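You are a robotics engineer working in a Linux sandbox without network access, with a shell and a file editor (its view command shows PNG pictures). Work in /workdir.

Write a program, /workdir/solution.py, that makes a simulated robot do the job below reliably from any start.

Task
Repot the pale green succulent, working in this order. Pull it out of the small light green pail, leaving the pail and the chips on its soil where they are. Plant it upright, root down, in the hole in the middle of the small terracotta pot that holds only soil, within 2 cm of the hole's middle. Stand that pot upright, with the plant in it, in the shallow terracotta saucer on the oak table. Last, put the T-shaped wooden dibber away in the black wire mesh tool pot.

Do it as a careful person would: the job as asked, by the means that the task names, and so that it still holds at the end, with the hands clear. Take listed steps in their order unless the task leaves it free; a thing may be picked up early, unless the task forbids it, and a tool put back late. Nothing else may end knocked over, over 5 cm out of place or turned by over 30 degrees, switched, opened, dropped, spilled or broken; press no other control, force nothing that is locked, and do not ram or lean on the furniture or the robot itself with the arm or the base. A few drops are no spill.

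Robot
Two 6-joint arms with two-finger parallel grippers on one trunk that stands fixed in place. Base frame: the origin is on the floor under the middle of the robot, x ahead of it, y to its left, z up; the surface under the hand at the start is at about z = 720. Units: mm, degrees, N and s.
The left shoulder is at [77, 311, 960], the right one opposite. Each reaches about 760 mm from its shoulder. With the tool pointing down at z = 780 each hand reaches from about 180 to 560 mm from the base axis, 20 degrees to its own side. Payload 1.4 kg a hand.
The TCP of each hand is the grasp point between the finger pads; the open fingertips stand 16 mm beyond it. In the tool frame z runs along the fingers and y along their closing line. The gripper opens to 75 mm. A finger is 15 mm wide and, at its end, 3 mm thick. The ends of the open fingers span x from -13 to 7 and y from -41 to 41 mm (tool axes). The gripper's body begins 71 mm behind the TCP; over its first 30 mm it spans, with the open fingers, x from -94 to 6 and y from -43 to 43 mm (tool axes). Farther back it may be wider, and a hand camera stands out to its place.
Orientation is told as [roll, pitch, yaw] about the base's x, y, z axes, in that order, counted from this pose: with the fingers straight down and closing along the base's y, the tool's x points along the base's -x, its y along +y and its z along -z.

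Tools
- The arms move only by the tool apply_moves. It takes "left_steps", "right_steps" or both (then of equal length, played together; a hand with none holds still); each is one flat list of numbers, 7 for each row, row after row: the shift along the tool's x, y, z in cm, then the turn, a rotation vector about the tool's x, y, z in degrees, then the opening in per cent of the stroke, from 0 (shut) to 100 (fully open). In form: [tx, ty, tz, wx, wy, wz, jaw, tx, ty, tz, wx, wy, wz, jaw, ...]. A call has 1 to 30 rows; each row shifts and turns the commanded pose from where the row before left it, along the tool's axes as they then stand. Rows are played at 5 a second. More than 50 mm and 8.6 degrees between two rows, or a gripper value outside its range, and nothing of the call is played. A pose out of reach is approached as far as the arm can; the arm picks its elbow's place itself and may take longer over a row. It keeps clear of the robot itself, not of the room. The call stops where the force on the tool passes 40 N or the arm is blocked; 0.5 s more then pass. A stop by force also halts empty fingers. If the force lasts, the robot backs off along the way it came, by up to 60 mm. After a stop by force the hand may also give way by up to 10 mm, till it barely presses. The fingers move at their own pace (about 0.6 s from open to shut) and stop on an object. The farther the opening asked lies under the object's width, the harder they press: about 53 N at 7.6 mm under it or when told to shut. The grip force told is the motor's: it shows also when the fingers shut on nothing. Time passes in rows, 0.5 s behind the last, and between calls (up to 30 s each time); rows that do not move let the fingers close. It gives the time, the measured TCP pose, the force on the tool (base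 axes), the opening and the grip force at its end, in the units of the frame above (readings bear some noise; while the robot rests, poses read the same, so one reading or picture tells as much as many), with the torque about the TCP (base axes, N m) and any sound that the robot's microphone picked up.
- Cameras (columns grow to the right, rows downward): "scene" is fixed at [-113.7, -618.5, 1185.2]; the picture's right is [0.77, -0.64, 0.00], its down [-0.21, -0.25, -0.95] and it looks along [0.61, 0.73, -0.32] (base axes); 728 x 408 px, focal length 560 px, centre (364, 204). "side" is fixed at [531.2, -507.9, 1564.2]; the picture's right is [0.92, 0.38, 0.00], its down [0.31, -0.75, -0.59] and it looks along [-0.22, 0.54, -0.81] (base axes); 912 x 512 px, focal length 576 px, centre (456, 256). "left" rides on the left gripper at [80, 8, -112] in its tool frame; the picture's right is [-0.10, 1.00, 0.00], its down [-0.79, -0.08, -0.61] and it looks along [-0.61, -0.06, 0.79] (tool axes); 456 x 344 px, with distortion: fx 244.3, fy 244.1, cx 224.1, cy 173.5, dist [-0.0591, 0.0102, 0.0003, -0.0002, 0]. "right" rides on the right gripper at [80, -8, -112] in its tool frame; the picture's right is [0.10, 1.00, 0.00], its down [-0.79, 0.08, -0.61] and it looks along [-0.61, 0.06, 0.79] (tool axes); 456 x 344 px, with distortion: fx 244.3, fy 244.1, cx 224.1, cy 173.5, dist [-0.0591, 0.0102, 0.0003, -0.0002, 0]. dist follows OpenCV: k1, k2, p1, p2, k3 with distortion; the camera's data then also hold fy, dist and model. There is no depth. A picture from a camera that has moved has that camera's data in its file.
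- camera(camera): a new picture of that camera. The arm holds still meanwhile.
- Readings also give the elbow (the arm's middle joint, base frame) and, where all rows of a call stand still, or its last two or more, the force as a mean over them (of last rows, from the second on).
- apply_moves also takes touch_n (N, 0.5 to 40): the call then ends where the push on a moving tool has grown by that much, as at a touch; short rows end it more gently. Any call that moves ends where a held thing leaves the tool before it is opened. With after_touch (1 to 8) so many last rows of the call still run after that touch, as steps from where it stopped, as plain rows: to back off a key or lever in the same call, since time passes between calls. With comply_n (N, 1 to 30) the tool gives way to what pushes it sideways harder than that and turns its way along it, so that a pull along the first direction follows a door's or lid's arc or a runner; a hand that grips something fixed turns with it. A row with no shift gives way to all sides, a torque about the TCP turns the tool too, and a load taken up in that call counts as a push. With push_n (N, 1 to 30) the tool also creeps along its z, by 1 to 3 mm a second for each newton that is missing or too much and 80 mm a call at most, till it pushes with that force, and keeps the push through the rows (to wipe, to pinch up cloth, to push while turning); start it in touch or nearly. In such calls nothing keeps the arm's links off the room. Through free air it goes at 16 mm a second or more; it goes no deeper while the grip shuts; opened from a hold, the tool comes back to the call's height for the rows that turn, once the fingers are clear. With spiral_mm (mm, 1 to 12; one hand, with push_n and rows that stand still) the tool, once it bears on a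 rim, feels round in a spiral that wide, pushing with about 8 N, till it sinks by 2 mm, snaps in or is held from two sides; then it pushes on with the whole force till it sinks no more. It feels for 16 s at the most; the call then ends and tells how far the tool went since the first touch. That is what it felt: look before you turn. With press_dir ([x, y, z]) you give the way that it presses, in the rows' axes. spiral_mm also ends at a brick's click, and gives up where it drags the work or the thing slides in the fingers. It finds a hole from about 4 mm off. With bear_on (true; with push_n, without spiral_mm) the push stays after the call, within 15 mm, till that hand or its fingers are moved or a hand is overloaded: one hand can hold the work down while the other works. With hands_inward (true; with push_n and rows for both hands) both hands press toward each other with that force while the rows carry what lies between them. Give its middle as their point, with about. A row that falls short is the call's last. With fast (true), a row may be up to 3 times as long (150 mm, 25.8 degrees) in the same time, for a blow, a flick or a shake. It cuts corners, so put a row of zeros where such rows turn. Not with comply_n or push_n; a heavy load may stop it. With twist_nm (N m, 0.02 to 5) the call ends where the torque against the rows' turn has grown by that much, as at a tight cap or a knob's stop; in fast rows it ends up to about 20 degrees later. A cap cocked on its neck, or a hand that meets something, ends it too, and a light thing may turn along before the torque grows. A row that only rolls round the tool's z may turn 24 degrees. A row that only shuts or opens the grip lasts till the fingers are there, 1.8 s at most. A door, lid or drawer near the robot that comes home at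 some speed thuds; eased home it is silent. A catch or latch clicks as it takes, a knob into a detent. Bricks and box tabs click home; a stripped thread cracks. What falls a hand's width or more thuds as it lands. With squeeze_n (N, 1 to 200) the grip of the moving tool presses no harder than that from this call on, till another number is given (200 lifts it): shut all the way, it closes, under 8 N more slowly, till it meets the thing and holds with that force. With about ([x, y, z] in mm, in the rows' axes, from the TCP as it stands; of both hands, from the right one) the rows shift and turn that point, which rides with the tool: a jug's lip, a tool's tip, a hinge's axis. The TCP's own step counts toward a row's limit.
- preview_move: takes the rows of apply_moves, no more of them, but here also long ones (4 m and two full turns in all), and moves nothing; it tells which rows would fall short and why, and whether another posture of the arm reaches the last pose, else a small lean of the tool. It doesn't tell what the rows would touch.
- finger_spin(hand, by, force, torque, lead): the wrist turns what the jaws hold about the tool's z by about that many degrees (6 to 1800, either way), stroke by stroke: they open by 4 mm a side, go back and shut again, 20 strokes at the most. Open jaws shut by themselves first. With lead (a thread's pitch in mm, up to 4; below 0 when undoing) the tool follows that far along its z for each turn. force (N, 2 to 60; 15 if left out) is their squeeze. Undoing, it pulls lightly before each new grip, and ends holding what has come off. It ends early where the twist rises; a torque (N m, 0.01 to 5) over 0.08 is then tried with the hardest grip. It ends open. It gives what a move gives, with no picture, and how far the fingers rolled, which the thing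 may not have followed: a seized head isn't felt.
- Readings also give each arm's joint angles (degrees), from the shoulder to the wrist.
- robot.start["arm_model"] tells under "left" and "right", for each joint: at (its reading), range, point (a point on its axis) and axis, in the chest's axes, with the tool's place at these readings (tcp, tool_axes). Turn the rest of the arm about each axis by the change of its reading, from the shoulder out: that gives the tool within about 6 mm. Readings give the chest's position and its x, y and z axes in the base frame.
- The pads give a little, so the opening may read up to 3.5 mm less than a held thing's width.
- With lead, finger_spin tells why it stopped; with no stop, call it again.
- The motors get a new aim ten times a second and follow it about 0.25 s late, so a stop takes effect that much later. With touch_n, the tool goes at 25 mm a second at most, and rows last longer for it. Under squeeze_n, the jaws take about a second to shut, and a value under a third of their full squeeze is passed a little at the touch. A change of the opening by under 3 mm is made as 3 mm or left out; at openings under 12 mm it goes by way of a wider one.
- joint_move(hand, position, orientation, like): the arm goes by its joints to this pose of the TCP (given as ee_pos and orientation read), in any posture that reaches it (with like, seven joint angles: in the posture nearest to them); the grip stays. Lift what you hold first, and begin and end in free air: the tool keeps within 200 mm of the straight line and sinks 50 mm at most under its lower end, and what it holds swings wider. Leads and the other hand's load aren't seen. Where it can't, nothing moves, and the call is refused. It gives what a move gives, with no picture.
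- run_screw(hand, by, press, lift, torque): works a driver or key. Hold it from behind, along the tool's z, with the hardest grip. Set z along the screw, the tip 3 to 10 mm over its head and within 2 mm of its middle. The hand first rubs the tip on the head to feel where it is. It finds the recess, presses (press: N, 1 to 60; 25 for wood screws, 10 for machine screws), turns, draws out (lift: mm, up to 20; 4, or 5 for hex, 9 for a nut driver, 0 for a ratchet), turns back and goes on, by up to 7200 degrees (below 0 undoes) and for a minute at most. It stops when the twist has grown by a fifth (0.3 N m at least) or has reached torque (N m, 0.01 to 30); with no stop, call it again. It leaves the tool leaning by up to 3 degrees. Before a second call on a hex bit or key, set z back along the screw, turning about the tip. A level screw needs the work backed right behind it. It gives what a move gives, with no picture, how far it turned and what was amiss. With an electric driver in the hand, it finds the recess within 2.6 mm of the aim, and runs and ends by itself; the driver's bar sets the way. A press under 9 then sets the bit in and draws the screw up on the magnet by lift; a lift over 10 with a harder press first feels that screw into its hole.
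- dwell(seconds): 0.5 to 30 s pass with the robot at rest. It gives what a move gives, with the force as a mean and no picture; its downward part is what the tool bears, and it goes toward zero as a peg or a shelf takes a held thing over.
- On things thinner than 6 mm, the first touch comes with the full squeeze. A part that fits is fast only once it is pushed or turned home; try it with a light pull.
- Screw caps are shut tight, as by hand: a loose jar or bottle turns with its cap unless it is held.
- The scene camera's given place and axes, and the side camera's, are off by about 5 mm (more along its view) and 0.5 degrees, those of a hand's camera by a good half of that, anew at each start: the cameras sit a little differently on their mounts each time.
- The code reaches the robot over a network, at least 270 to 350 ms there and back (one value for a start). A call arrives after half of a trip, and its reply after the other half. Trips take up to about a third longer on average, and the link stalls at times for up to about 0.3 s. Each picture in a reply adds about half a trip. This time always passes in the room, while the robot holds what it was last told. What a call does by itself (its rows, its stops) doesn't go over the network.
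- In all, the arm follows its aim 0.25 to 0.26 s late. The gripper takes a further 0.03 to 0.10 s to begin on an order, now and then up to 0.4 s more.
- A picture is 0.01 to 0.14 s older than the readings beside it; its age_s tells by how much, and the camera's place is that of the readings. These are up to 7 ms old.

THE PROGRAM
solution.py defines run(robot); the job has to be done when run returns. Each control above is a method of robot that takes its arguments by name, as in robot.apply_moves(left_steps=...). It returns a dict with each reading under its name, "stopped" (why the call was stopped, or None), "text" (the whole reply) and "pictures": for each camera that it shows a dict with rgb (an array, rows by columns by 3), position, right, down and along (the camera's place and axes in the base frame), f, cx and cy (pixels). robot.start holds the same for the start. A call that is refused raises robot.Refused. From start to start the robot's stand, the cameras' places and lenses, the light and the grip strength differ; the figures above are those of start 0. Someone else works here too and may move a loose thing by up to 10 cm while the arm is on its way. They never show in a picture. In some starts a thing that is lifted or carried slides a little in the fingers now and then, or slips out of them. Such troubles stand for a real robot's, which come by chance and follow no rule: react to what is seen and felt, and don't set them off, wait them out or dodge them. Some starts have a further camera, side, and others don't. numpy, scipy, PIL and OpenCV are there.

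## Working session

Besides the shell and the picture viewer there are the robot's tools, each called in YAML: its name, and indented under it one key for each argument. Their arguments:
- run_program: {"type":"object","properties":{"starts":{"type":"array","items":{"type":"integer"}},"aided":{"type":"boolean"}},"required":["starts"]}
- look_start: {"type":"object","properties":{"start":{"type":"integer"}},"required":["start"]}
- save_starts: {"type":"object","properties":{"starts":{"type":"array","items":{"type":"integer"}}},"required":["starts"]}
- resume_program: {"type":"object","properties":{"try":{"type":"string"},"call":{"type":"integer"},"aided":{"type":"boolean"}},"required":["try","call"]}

Start 0 reads:
clock: 0.0
left_ee_pos: [260.8, 469.2, 1007.1]
left_orientation: [0.6, -0.1, 0.1]
left_contact_force: [0.3, 0.1, -0.1]
left_moment: [0.04, 0.01, -0.03]
left_gripper_width: 74.9
left_finger_force: 0.0
left_joint angles: [-34.4, 5.4, 0.0, 92.8, 81.4, 90.5, -34.3]
left_elbow: [96.9, 324.9, 1223.0]
right_ee_pos: [259.5, -86.8, 1009.7]
right_orientation: [0.1, -0.3, 0.1]
right_contact_force: [-0.4, 0.1, 0.3]
right_moment: [0.0, 0.01, -0.04]
right_gripper_width: 74.9
right_finger_force: 0.1
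right_joint angles: [41.3, 11.4, 0.0, 85.2, 83.1, 90.1, 41.2]
right_elbow: [114.1, -251.9, 1219.1]
chest position: [0.1, -0.1, 960.0]
chest axes: [[1.0, 0.0, 0.0], [0.0, 1.0, 0.0], [0.0, 0.0, 1.0]]
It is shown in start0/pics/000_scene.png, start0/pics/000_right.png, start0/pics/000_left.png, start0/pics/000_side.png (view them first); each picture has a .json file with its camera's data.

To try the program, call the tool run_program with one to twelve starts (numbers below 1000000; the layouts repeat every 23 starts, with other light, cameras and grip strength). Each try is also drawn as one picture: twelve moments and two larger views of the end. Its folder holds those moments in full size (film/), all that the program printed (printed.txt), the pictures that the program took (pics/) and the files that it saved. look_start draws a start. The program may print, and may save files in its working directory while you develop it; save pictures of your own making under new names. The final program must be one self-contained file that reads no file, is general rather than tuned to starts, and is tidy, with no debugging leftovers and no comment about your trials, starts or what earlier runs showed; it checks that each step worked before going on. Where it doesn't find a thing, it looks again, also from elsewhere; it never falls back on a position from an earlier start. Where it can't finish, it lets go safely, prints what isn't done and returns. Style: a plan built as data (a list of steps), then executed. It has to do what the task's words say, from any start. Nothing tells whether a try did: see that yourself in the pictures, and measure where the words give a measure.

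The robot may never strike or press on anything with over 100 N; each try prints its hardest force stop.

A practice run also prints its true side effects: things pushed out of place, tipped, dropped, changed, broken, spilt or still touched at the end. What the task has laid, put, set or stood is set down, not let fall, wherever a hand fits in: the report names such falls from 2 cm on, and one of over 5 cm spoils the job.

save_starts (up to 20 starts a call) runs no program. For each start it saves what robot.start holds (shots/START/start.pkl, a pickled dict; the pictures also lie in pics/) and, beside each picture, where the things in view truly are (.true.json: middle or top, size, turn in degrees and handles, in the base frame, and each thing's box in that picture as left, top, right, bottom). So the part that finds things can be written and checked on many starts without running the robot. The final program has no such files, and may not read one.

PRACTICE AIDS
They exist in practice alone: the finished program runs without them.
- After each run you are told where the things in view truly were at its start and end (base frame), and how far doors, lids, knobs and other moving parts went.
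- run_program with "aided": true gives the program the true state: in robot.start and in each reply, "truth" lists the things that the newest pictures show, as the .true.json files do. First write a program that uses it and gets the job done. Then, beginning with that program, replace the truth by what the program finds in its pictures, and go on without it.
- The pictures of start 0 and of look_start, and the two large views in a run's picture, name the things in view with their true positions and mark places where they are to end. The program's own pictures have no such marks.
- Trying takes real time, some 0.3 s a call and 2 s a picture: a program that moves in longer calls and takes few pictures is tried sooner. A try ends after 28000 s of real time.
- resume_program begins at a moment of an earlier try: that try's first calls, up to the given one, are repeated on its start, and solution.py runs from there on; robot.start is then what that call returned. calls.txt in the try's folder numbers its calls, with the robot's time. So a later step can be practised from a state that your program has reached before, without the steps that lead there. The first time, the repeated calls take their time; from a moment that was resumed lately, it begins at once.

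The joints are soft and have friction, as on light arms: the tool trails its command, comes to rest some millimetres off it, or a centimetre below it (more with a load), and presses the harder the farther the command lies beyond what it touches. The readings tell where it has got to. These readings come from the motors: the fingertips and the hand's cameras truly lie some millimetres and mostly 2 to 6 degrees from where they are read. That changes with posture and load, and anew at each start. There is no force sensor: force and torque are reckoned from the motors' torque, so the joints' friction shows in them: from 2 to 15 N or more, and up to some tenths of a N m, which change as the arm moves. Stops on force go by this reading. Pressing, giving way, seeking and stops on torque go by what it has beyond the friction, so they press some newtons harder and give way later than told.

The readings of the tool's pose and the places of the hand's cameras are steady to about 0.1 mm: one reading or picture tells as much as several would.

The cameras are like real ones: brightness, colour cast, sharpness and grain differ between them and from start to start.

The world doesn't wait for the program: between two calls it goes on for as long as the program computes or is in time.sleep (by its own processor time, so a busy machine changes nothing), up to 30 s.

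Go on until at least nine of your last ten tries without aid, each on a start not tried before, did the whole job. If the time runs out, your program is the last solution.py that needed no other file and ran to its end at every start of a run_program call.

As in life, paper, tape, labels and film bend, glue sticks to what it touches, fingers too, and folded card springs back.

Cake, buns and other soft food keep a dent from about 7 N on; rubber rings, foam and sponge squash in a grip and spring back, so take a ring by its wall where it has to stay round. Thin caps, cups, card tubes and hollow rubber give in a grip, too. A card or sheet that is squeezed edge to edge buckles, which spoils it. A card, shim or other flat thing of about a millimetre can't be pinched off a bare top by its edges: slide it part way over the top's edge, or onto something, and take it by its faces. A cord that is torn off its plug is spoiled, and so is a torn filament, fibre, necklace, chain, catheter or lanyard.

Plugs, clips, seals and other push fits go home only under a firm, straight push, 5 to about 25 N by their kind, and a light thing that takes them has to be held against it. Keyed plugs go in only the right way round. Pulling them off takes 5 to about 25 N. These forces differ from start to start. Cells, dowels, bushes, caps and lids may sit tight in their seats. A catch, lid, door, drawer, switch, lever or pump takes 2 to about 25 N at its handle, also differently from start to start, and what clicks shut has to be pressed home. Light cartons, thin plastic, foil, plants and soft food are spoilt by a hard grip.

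```bash
cd /workdir; ls -laR . | head -60; nproc; free -g; python3 -c "import numpy, scipy, cv2, PIL, sys; print(sys.version, numpy.__version__, scipy.__version__, cv2.__version__, PIL.__version__)"; pip list 2>/dev/null
```

```text
.:
total 16
drwxr-xr-x  4 agent agent 4096 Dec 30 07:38 .
drwxr-xr-x 22 root  root  4096 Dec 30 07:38 ..
drwxr-xr-x  2 agent agent 4096 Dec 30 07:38 pics
drwxr-xr-x  3 agent agent 4096 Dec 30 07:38 start0

./pics:
total 8
drwxr-xr-x 2 agent agent 4096 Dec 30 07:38 .
drwxr-xr-x 4 agent agent 4096 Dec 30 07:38 ..

./start0:
total 12
drwxr-xr-x 3 agent agent 4096 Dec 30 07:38 .
drwxr-xr-x 4 agent agent 4096 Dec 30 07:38 ..
drwxr-xr-x 2 agent agent 4096 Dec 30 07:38 pics

./start0/pics:
total 1700
drwxr-xr-x 2 agent agent   4096 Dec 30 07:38 .
drwxr-xr-x 3 agent agent   4096 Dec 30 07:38 ..
-rw-r--r-- 1 agent agent    276 Jan  1  1970 000_left.json
-rw-r--r-- 1 agent agent 249565 Jan  1  1970 000_left.png
-rw-r--r-- 1 agent agent    273 Jan  1  1970 000_right.json
-rw-r--r-- 1 agent agent 245882 Jan  1  1970 000_right.png
-rw-r--r-- 1 agent agent    198 Jan  1  1970 000_scene.json
-rw-r--r-- 1 agent agent 458136 Jan  1  1970 000_scene.png
-rw-r--r-- 1 agent agent    194 Jan  1  1970 000_side.json
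-rw-r--r-- 1 agent agent 757695 Jan  1  1970 000_side.png
2
               total        used        free      shared  buff/cache   available
Mem:               3           0           3           0           0           3
Swap:              0           0           0
3.13.15 (main, Aug  5 2026, 12:25:43) [GCC 15.3.0] 2.3.5 1.16.1 4.12.0 12.3.0
```

View /workdir/start0/pics/000_scene.png

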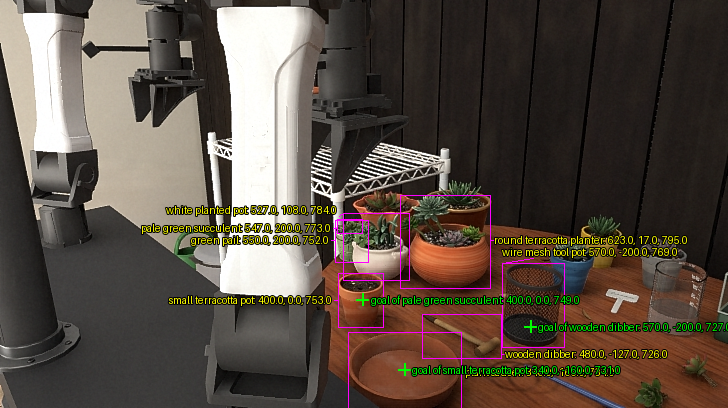

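View /workdir/start0/pics/000_side.png

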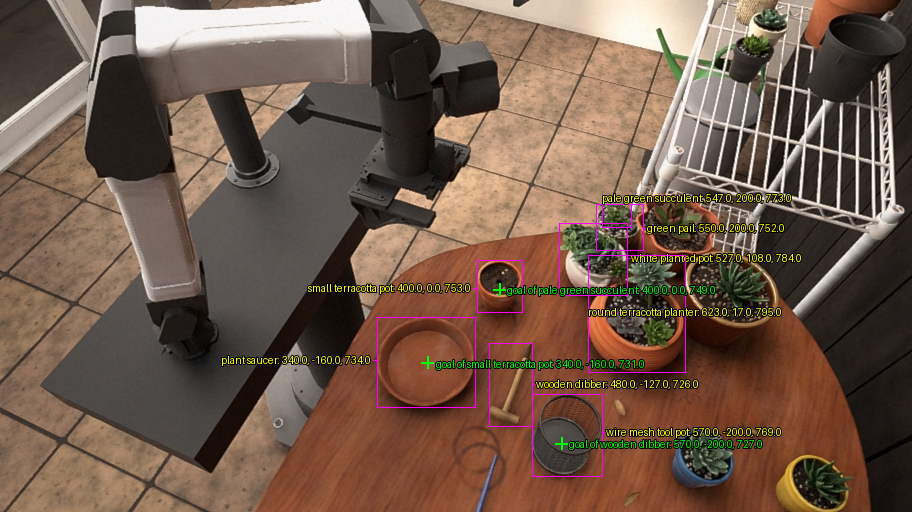

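View /workdir/start0/pics/000_left.png

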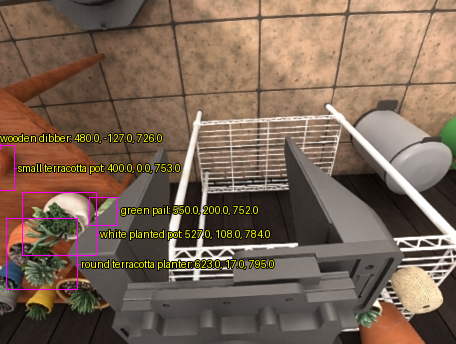

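View /workdir/start0/pics/000_right.png

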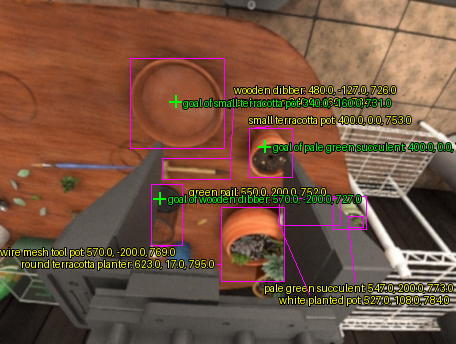

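save_starts:
  starts: [0,1,2,3,4,5,6,7,8,9,10,11,12,13,14,15,16,17,18,19]

```text
shots/0: start.pkl, pics/000_scene.true.json, pics/000_right.true.json, pics/000_left.true.json, pics/000_side.true.json
shots/1: start.pkl, pics/000_scene.true.json, pics/000_right.true.json, pics/000_left.true.json, pics/000_side.true.json
shots/2: start.pkl, pics/000_scene.true.json, pics/000_right.true.json, pics/000_left.true.json, pics/000_side.true.json
shots/3: start.pkl, pics/000_scene.true.json, pics/000_right.true.json, pics/000_left.true.json, pics/000_side.true.json
shots/4: start.pkl, pics/000_scene.true.json, pics/000_right.true.json, pics/000_left.true.json, pics/000_side.true.json
shots/5: start.pkl, pics/000_scene.true.json, pics/000_right.true.json, pics/000_left.true.json, pics/000_side.true.json
shots/6: start.pkl, pics/000_scene.true.json, pics/000_right.true.json, pics/000_left.true.json, pics/000_side.true.json
shots/7: start.pkl, pics/000_scene.true.json, pics/000_right.true.json, pics/000_left.true.json, pics/000_side.true.json
shots/8: start.pkl, pics/000_scene.true.json, pics/000_right.true.json, pics/000_left.true.json, pics/000_side.true.json
shots/9: start.pkl, pics/000_scene.true.json, pics/000_right.true.json, pics/000_left.true.json, pics/000_side.true.json
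shots/10: start.pkl, pics/000_scene.true.json, pics/000_right.true.json, pics/000_left.true.json, pics/000_side.true.json
shots/11: start.pkl, pics/000_scene.true.json, pics/000_right.true.json, pics/000_left.true.json, pics/000_side.true.json
shots/12: start.pkl, pics/000_scene.true.json, pics/000_right.true.json, pics/000_left.true.json, pics/000_side.true.json
shots/13: start.pkl, pics/000_scene.true.json, pics/000_right.true.json, pics/000_left.true.json, pics/000_side.true.json
shots/14: start.pkl, pics/000_scene.true.json, pics/000_right.true.json, pics/000_left.true.json, pics/000_side.true.json
shots/15: start.pkl, pics/000_scene.true.json, pics/000_right.true.json, pics/000_left.true.json, pics/000_side.true.json
shots/16: start.pkl, pics/000_scene.true.json, pics/000_right.true.json, pics/000_left.true.json, pics/000_side.true.json
shots/17: start.pkl, pics/000_scene.true.json, pics/000_right.true.json, pics/000_left.true.json, pics/000_side.true.json
shots/18: start.pkl, pics/000_scene.true.json, pics/000_right.true.json, pics/000_left.true.json, pics/000_side.true.json
shots/19: start.pkl, pics/000_scene.true.json, pics/000_right.true.json, pics/000_left.true.json, pics/000_side.true.json
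```

```bash
cd /workdir; cat start0/pics/*.json; ls -R shots | head -40
```

```text
{"position": [180.0, 476.0, 1118.6], "right": [0.0948, 0.9954, 0.0101], "down": [0.7867, -0.0811, 0.6121], "along": [0.6101, -0.0501, -0.7907], "f": 244.3, "cx": 224.1, "cy": 173.5, "fy": 244.1, "dist": [-0.0591, 0.0102, 0.0003, -0.0002, 0], "model": "radial", "age_s": 0.045}{"position": [178.4, -94.7, 1120.9], "right": [-0.1002, 0.9949, 0.0001], "down": [0.784, 0.0789, 0.6157], "along": [0.6126, 0.0618, -0.788], "f": 244.3, "cx": 224.1, "cy": 173.5, "fy": 244.1, "dist": [-0.0591, 0.0102, 0.0003, -0.0002, 0], "model": "radial", "age_s": 0.054}{"position": [-113.7, -618.5, 1185.2], "right": [0.7677, -0.6408, 0.0], "down": [-0.2055, -0.2462, -0.9472], "along": [0.6069, 0.7272, -0.3207], "f": 560.5, "cx": 364.0, "cy": 204.0, "age_s": 0.094}{"position": [531.2, -507.9, 1564.2], "right": [0.9237, 0.383, 0.0], "down": [0.3103, -0.7485, -0.586], "along": [-0.2245, 0.5413, -0.8103], "f": 576.5, "cx": 456.0, "cy": 256.0, "age_s": 0.117}shots:
0
1
10
11
12
13
14
15
16
17
18
19
2
3
4
5
6
7
8
9

shots/0:
pics
start.pkl

shots/0/pics:
000_left.json
000_left.png
000_left.true.json
000_right.json
000_right.png
000_right.true.json
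000_scene.json
000_scene.png
000_scene.true.json
000_side.json
000_side.png
000_side.true.json
```

save_starts:
  starts: [20,21,22,23,24,25,26,27,28,29,30,31,32,33,34,35,36,37,38,39]

```text
shots/20: start.pkl, pics/000_scene.true.json, pics/000_right.true.json, pics/000_left.true.json, pics/000_side.true.json
shots/21: start.pkl, pics/000_scene.true.json, pics/000_right.true.json, pics/000_left.true.json, pics/000_side.true.json
shots/22: start.pkl, pics/000_scene.true.json, pics/000_right.true.json, pics/000_left.true.json, pics/000_side.true.json
shots/23: start.pkl, pics/000_scene.true.json, pics/000_right.true.json, pics/000_left.true.json, pics/000_side.true.json
shots/24: start.pkl, pics/000_scene.true.json, pics/000_right.true.json, pics/000_left.true.json, pics/000_side.true.json
shots/25: start.pkl, pics/000_scene.true.json, pics/000_right.true.json, pics/000_left.true.json, pics/000_side.true.json
shots/26: start.pkl, pics/000_scene.true.json, pics/000_right.true.json, pics/000_left.true.json, pics/000_side.true.json
shots/27: start.pkl, pics/000_scene.true.json, pics/000_right.true.json, pics/000_left.true.json, pics/000_side.true.json
shots/28: start.pkl, pics/000_scene.true.json, pics/000_right.true.json, pics/000_left.true.json, pics/000_side.true.json
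shots/29: start.pkl, pics/000_scene.true.json, pics/000_right.true.json, pics/000_left.true.json, pics/000_side.true.json
shots/30: start.pkl, pics/000_scene.true.json, pics/000_right.true.json, pics/000_left.true.json, pics/000_side.true.json
shots/31: start.pkl, pics/000_scene.true.json, pics/000_right.true.json, pics/000_left.true.json, pics/000_side.true.json
shots/32: start.pkl, pics/000_scene.true.json, pics/000_right.true.json, pics/000_left.true.json, pics/000_side.true.json
shots/33: start.pkl, pics/000_scene.true.json, pics/000_right.true.json, pics/000_left.true.json, pics/000_side.true.json
shots/34: start.pkl, pics/000_scene.true.json, pics/000_right.true.json, pics/000_left.true.json, pics/000_side.true.json
shots/35: start.pkl, pics/000_scene.true.json, pics/000_right.true.json, pics/000_left.true.json, pics/000_side.true.json
shots/36: start.pkl, pics/000_scene.true.json, pics/000_right.true.json, pics/000_left.true.json, pics/000_side.true.json
shots/37: start.pkl, pics/000_scene.true.json, pics/000_right.true.json, pics/000_left.true.json, pics/000_side.true.json
shots/38: start.pkl, pics/000_scene.true.json, pics/000_right.true.json, pics/000_left.true.json, pics/000_side.true.json
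shots/39: start.pkl, pics/000_scene.true.json, pics/000_right.true.json, pics/000_left.true.json, pics/000_side.true.json
```

```bash
cd /workdir; cat shots/0/pics/000_side.true.json; echo; python3 -c "
import pickle, numpy as np
d=pickle.load(open('shots/0/start.pkl','rb'))
def sh(d,p=''):
    for k,v in d.items():
        if isinstance(v,dict): print(p,k); sh(v,p+'   ')
        elif isinstance(v,np.ndarray) and v.size>20: print(p,k,v.shape,v.dtype)
        else: print(p,k,repr(v))
sh(d)
"
```

```text
{"time_s": 0.0, "things": [{"name": "green pail", "centre": [550.0, 200.0, 752.0], "size": [76.0, 76.0, 64.0], "yaw": -90.0, "tilt": 0, "foot_top_z": [720.0, 784.0], "box": [596, 204, 643, 250]}, {"name": "pale green succulent", "centre": [547.0, 200.0, 773.0], "size": [50.0, 50.0, 49.0], "yaw": -90.0, "tilt": 0, "foot_top_z": [748.0, 797.0], "box": [602, 204, 631, 227]}, {"name": "planting hole in the small terracotta pot", "top": [400.0, 0.0, 749.0], "size": [10.0, 10.0], "yaw": -90.0}, {"name": "small terracotta pot", "centre": [400.0, 0.0, 753.0], "size": [72.0, 72.0, 66.0], "yaw": -90.0, "tilt": 0, "foot_top_z": [720.0, 786.0], "box": [477, 260, 522, 312]}, {"name": "plant saucer", "centre": [340.0, -160.0, 734.0], "size": [150.0, 150.0, 28.0], "yaw": -90.0, "tilt": 0, "foot_top_z": [720.0, 748.0], "box": [377, 317, 475, 407]}, {"name": "wooden dibber", "centre": [480.0, -127.0, 726.0], "size": [139.0, 44.0, 14.0], "yaw": -90.0, "tilt": 1, "foot_top_z": [717.0, 734.0], "box": [489, 343, 532, 426]}, {"name": "wire mesh tool pot", "centre": [570.0, -200.0, 769.0], "size": [80.0, 80.0, 98.0], "yaw": -90.0, "tilt": 0, "foot_top_z": [720.0, 818.0], "box": [532, 394, 602, 476]}, {"name": "white planted pot", "centre": [527.0, 108.0, 784.0], "size": [115.0, 121.0, 128.0],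 "yaw": -90.0, "tilt": 0, "foot_top_z": [720.0, 848.0], "box": [559, 223, 627, 295]}, {"name": "round terracotta planter", "centre": [623.0, 17.0, 795.0], "size": [157.0, 147.0, 150.0], "yaw": -90.0, "tilt": 0, "foot_top_z": [720.0, 870.0], "box": [588, 255, 685, 372]}]}
 stopped None
 text 'clock: 0.0\nleft_ee_pos: [260.8, 469.2, 1007.1]\nleft_orientation: [0.6, -0.1, 0.1]\nleft_contact_force: [0.3, 0.1, -0.1]\nleft_moment: [0.04, 0.01, -0.03]\nleft_gripper_width: 74.9\nleft_finger_force: 0.0\nleft_joint angles: [-34.4, 5.4, 0.0, 92.8, 81.4, 90.5, -34.3]\nleft_elbow: [96.9, 324.9, 1223.0]\nright_ee_pos: [259.5, -86.8, 1009.7]\nright_orientation: [0.1, -0.3, 0.1]\nright_contact_force: [-0.4, 0.1, 0.3]\nright_moment: [0.0, 0.01, -0.04]\nright_gripper_width: 74.9\nright_finger_force: 0.1\nright_joint angles: [41.3, 11.4, 0.0, 85.2, 83.1, 90.1, 41.2]\nright_elbow: [114.1, -251.9, 1219.1]\nchest position: [0.1, -0.1, 960.0]\nchest axes: [[1.0, 0.0, 0.0], [0.0, 1.0, 0.0], [0.0, 0.0, 1.0]]'
 clock 0.0
 left_ee_pos [260.8, 469.2, 1007.1]
 left_orientation [0.6, -0.1, 0.1]
 left_contact_force [0.3, 0.1, -0.1]
 left_moment [0.04, 0.01, -0.03]
 left_gripper_width 74.9
 left_finger_force 0.0
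 left_joint angles [-34.4, 5.4, 0.0, 92.8, 81.4, 90.5, -34.3]
 left_elbow [96.9, 324.9, 1223.0]
 right_ee_pos [259.5, -86.8, 1009.7]
 right_orientation [0.1, -0.3, 0.1]
 right_contact_force [-0.4, 0.1, 0.3]
 right_moment [0.0, 0.01, -0.04]
 right_gripper_width 74.9
 right_finger_force 0.1
 right_joint angles [41.3, 11.4, 0.0, 85.2, 83.1, 90.1, 41.2]
 right_elbow [114.1, -251.9, 1219.1]
 chest position [0.1, -0.1, 960.0]
 chest axes [[1.0, 0.0, 0.0], [0.0, 1.0, 0.0], [0.0, 0.0, 1.0]]
 pictures
    scene
       position array([-113.7, -618.5, 1185.2])
       right array([ 0.7677, -0.6408,  0.    ])
       down array([-0.2055, -0.2462, -0.9472])
       along array([ 0.6069,  0.7272, -0.3207])
       f 560.5
       cx 364.0
       cy 204.0
       age_s 0.094
       rgb (408, 728, 3) uint8
    right
       position array([ 178.4,  -94.7, 1120.9])
       right array([-1.002e-01,  9.949e-01,  1.000e-04])
       down array([0.784 , 0.0789, 0.6157])
       along array([ 0.6126,  0.0618, -0.788 ])
       f 244.3
       cx 224.1
       cy 173.5
       fy 244.1
       dist array([-0.0591,  0.0102,  0.0003, -0.0002,  0.    ])
       model 'radial'
       age_s 0.054
       rgb (344, 456, 3) uint8
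    left
       position array([ 180. ,  476. , 1118.6])
       right array([0.0948, 0.9954, 0.0101])
       down array([ 0.7867, -0.0811,  0.6121])
       along array([ 0.6101, -0.0501, -0.7907])
       f 244.3
       cx 224.1
       cy 173.5
       fy 244.1
       dist array([-0.0591,  0.0102,  0.0003, -0.0002,  0.    ])
       model 'radial'
       age_s 0.045
       rgb (344, 456, 3) uint8
    side
       position array([ 531.2, -507.9, 1564.2])
       right array([0.9237, 0.383 , 0.    ])
       down array([ 0.3103, -0.7485, -0.586 ])
       along array([-0.2245,  0.5413, -0.8103])
       f 576.5
       cx 456.0
       cy 256.0
       age_s 0.117
       rgb (512, 912, 3) uint8
 arm_model
    left
       at [-34.39, 5.36, 0.0, 92.82, 81.39, 90.48, -34.3]
       range [[-148.0, 173.0], [-88.0, 118.0], [0.0, 0.0], [2.0, 175.0], [-88.0, 88.0], [2.0, 178.0], [-118.0, 118.0]]
       point [[60.0, 300.0, -40.9], [76.5, 311.3, 0.0], [76.5, 311.3, 0.0], [96.9, 325.2, 262.8], [304.0, 467.0, 287.4], [337.1, 489.6, 213.7], [304.5, 467.7, 178.1]]
       axis [[0.0, 0.0, -1.0], [-0.5648, 0.8253, 0.0], [0.0, 0.0, 0.0], [-0.5648, 0.8253, 0.0], [-0.5648, 0.8253, 0.0], [0.8252, 0.5648, 0.0075], [-0.0014, -0.0112, 0.9999]]
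       slides [False, False, False, False, False, False, False]
       tcp [260.7, 469.1, 47.0]
       tool_axes [[-1.0, -0.0015, -0.0014], [-0.0015, 0.9999, 0.0112], [0.0014, 0.0112, -0.9999]]
    right
       at [41.28, 11.42, 0.0, 85.19, 83.11, 90.12, 41.21]
       range [[-148.0, 173.0], [-88.0, 118.0], [0.0, 0.0], [2.0, 175.0], [-88.0, 88.0], [2.0, 178.0], [-118.0, 118.0]]
       point [[60.0, -300.0, -40.9], [75.0, -286.8, 0.0], [75.0, -286.8, 0.0], [114.3, -252.3, 258.8], [302.4, -87.2, 290.2], [332.4, -60.9, 216.4], [302.8, -86.9, 180.9]]
       axis [[0.0, 0.0, 1.0], [-0.6597, 0.7515, 0.0], [0.0, 0.0, 0.0], [-0.6597, 0.7515, 0.0], [-0.6597, 0.7515, 0.0], [-0.7515, -0.6597, -0.0049], [0.0051, 0.0016, -1.0]]
       slides [False, False, False, False, False, False, False]
       tcp [259.5, -86.8, 49.7]
       tool_axes [[-1.0, -0.0012, -0.0051], [-0.0012, 1.0, 0.0016], [0.0051, 0.0016, -1.0]]
```

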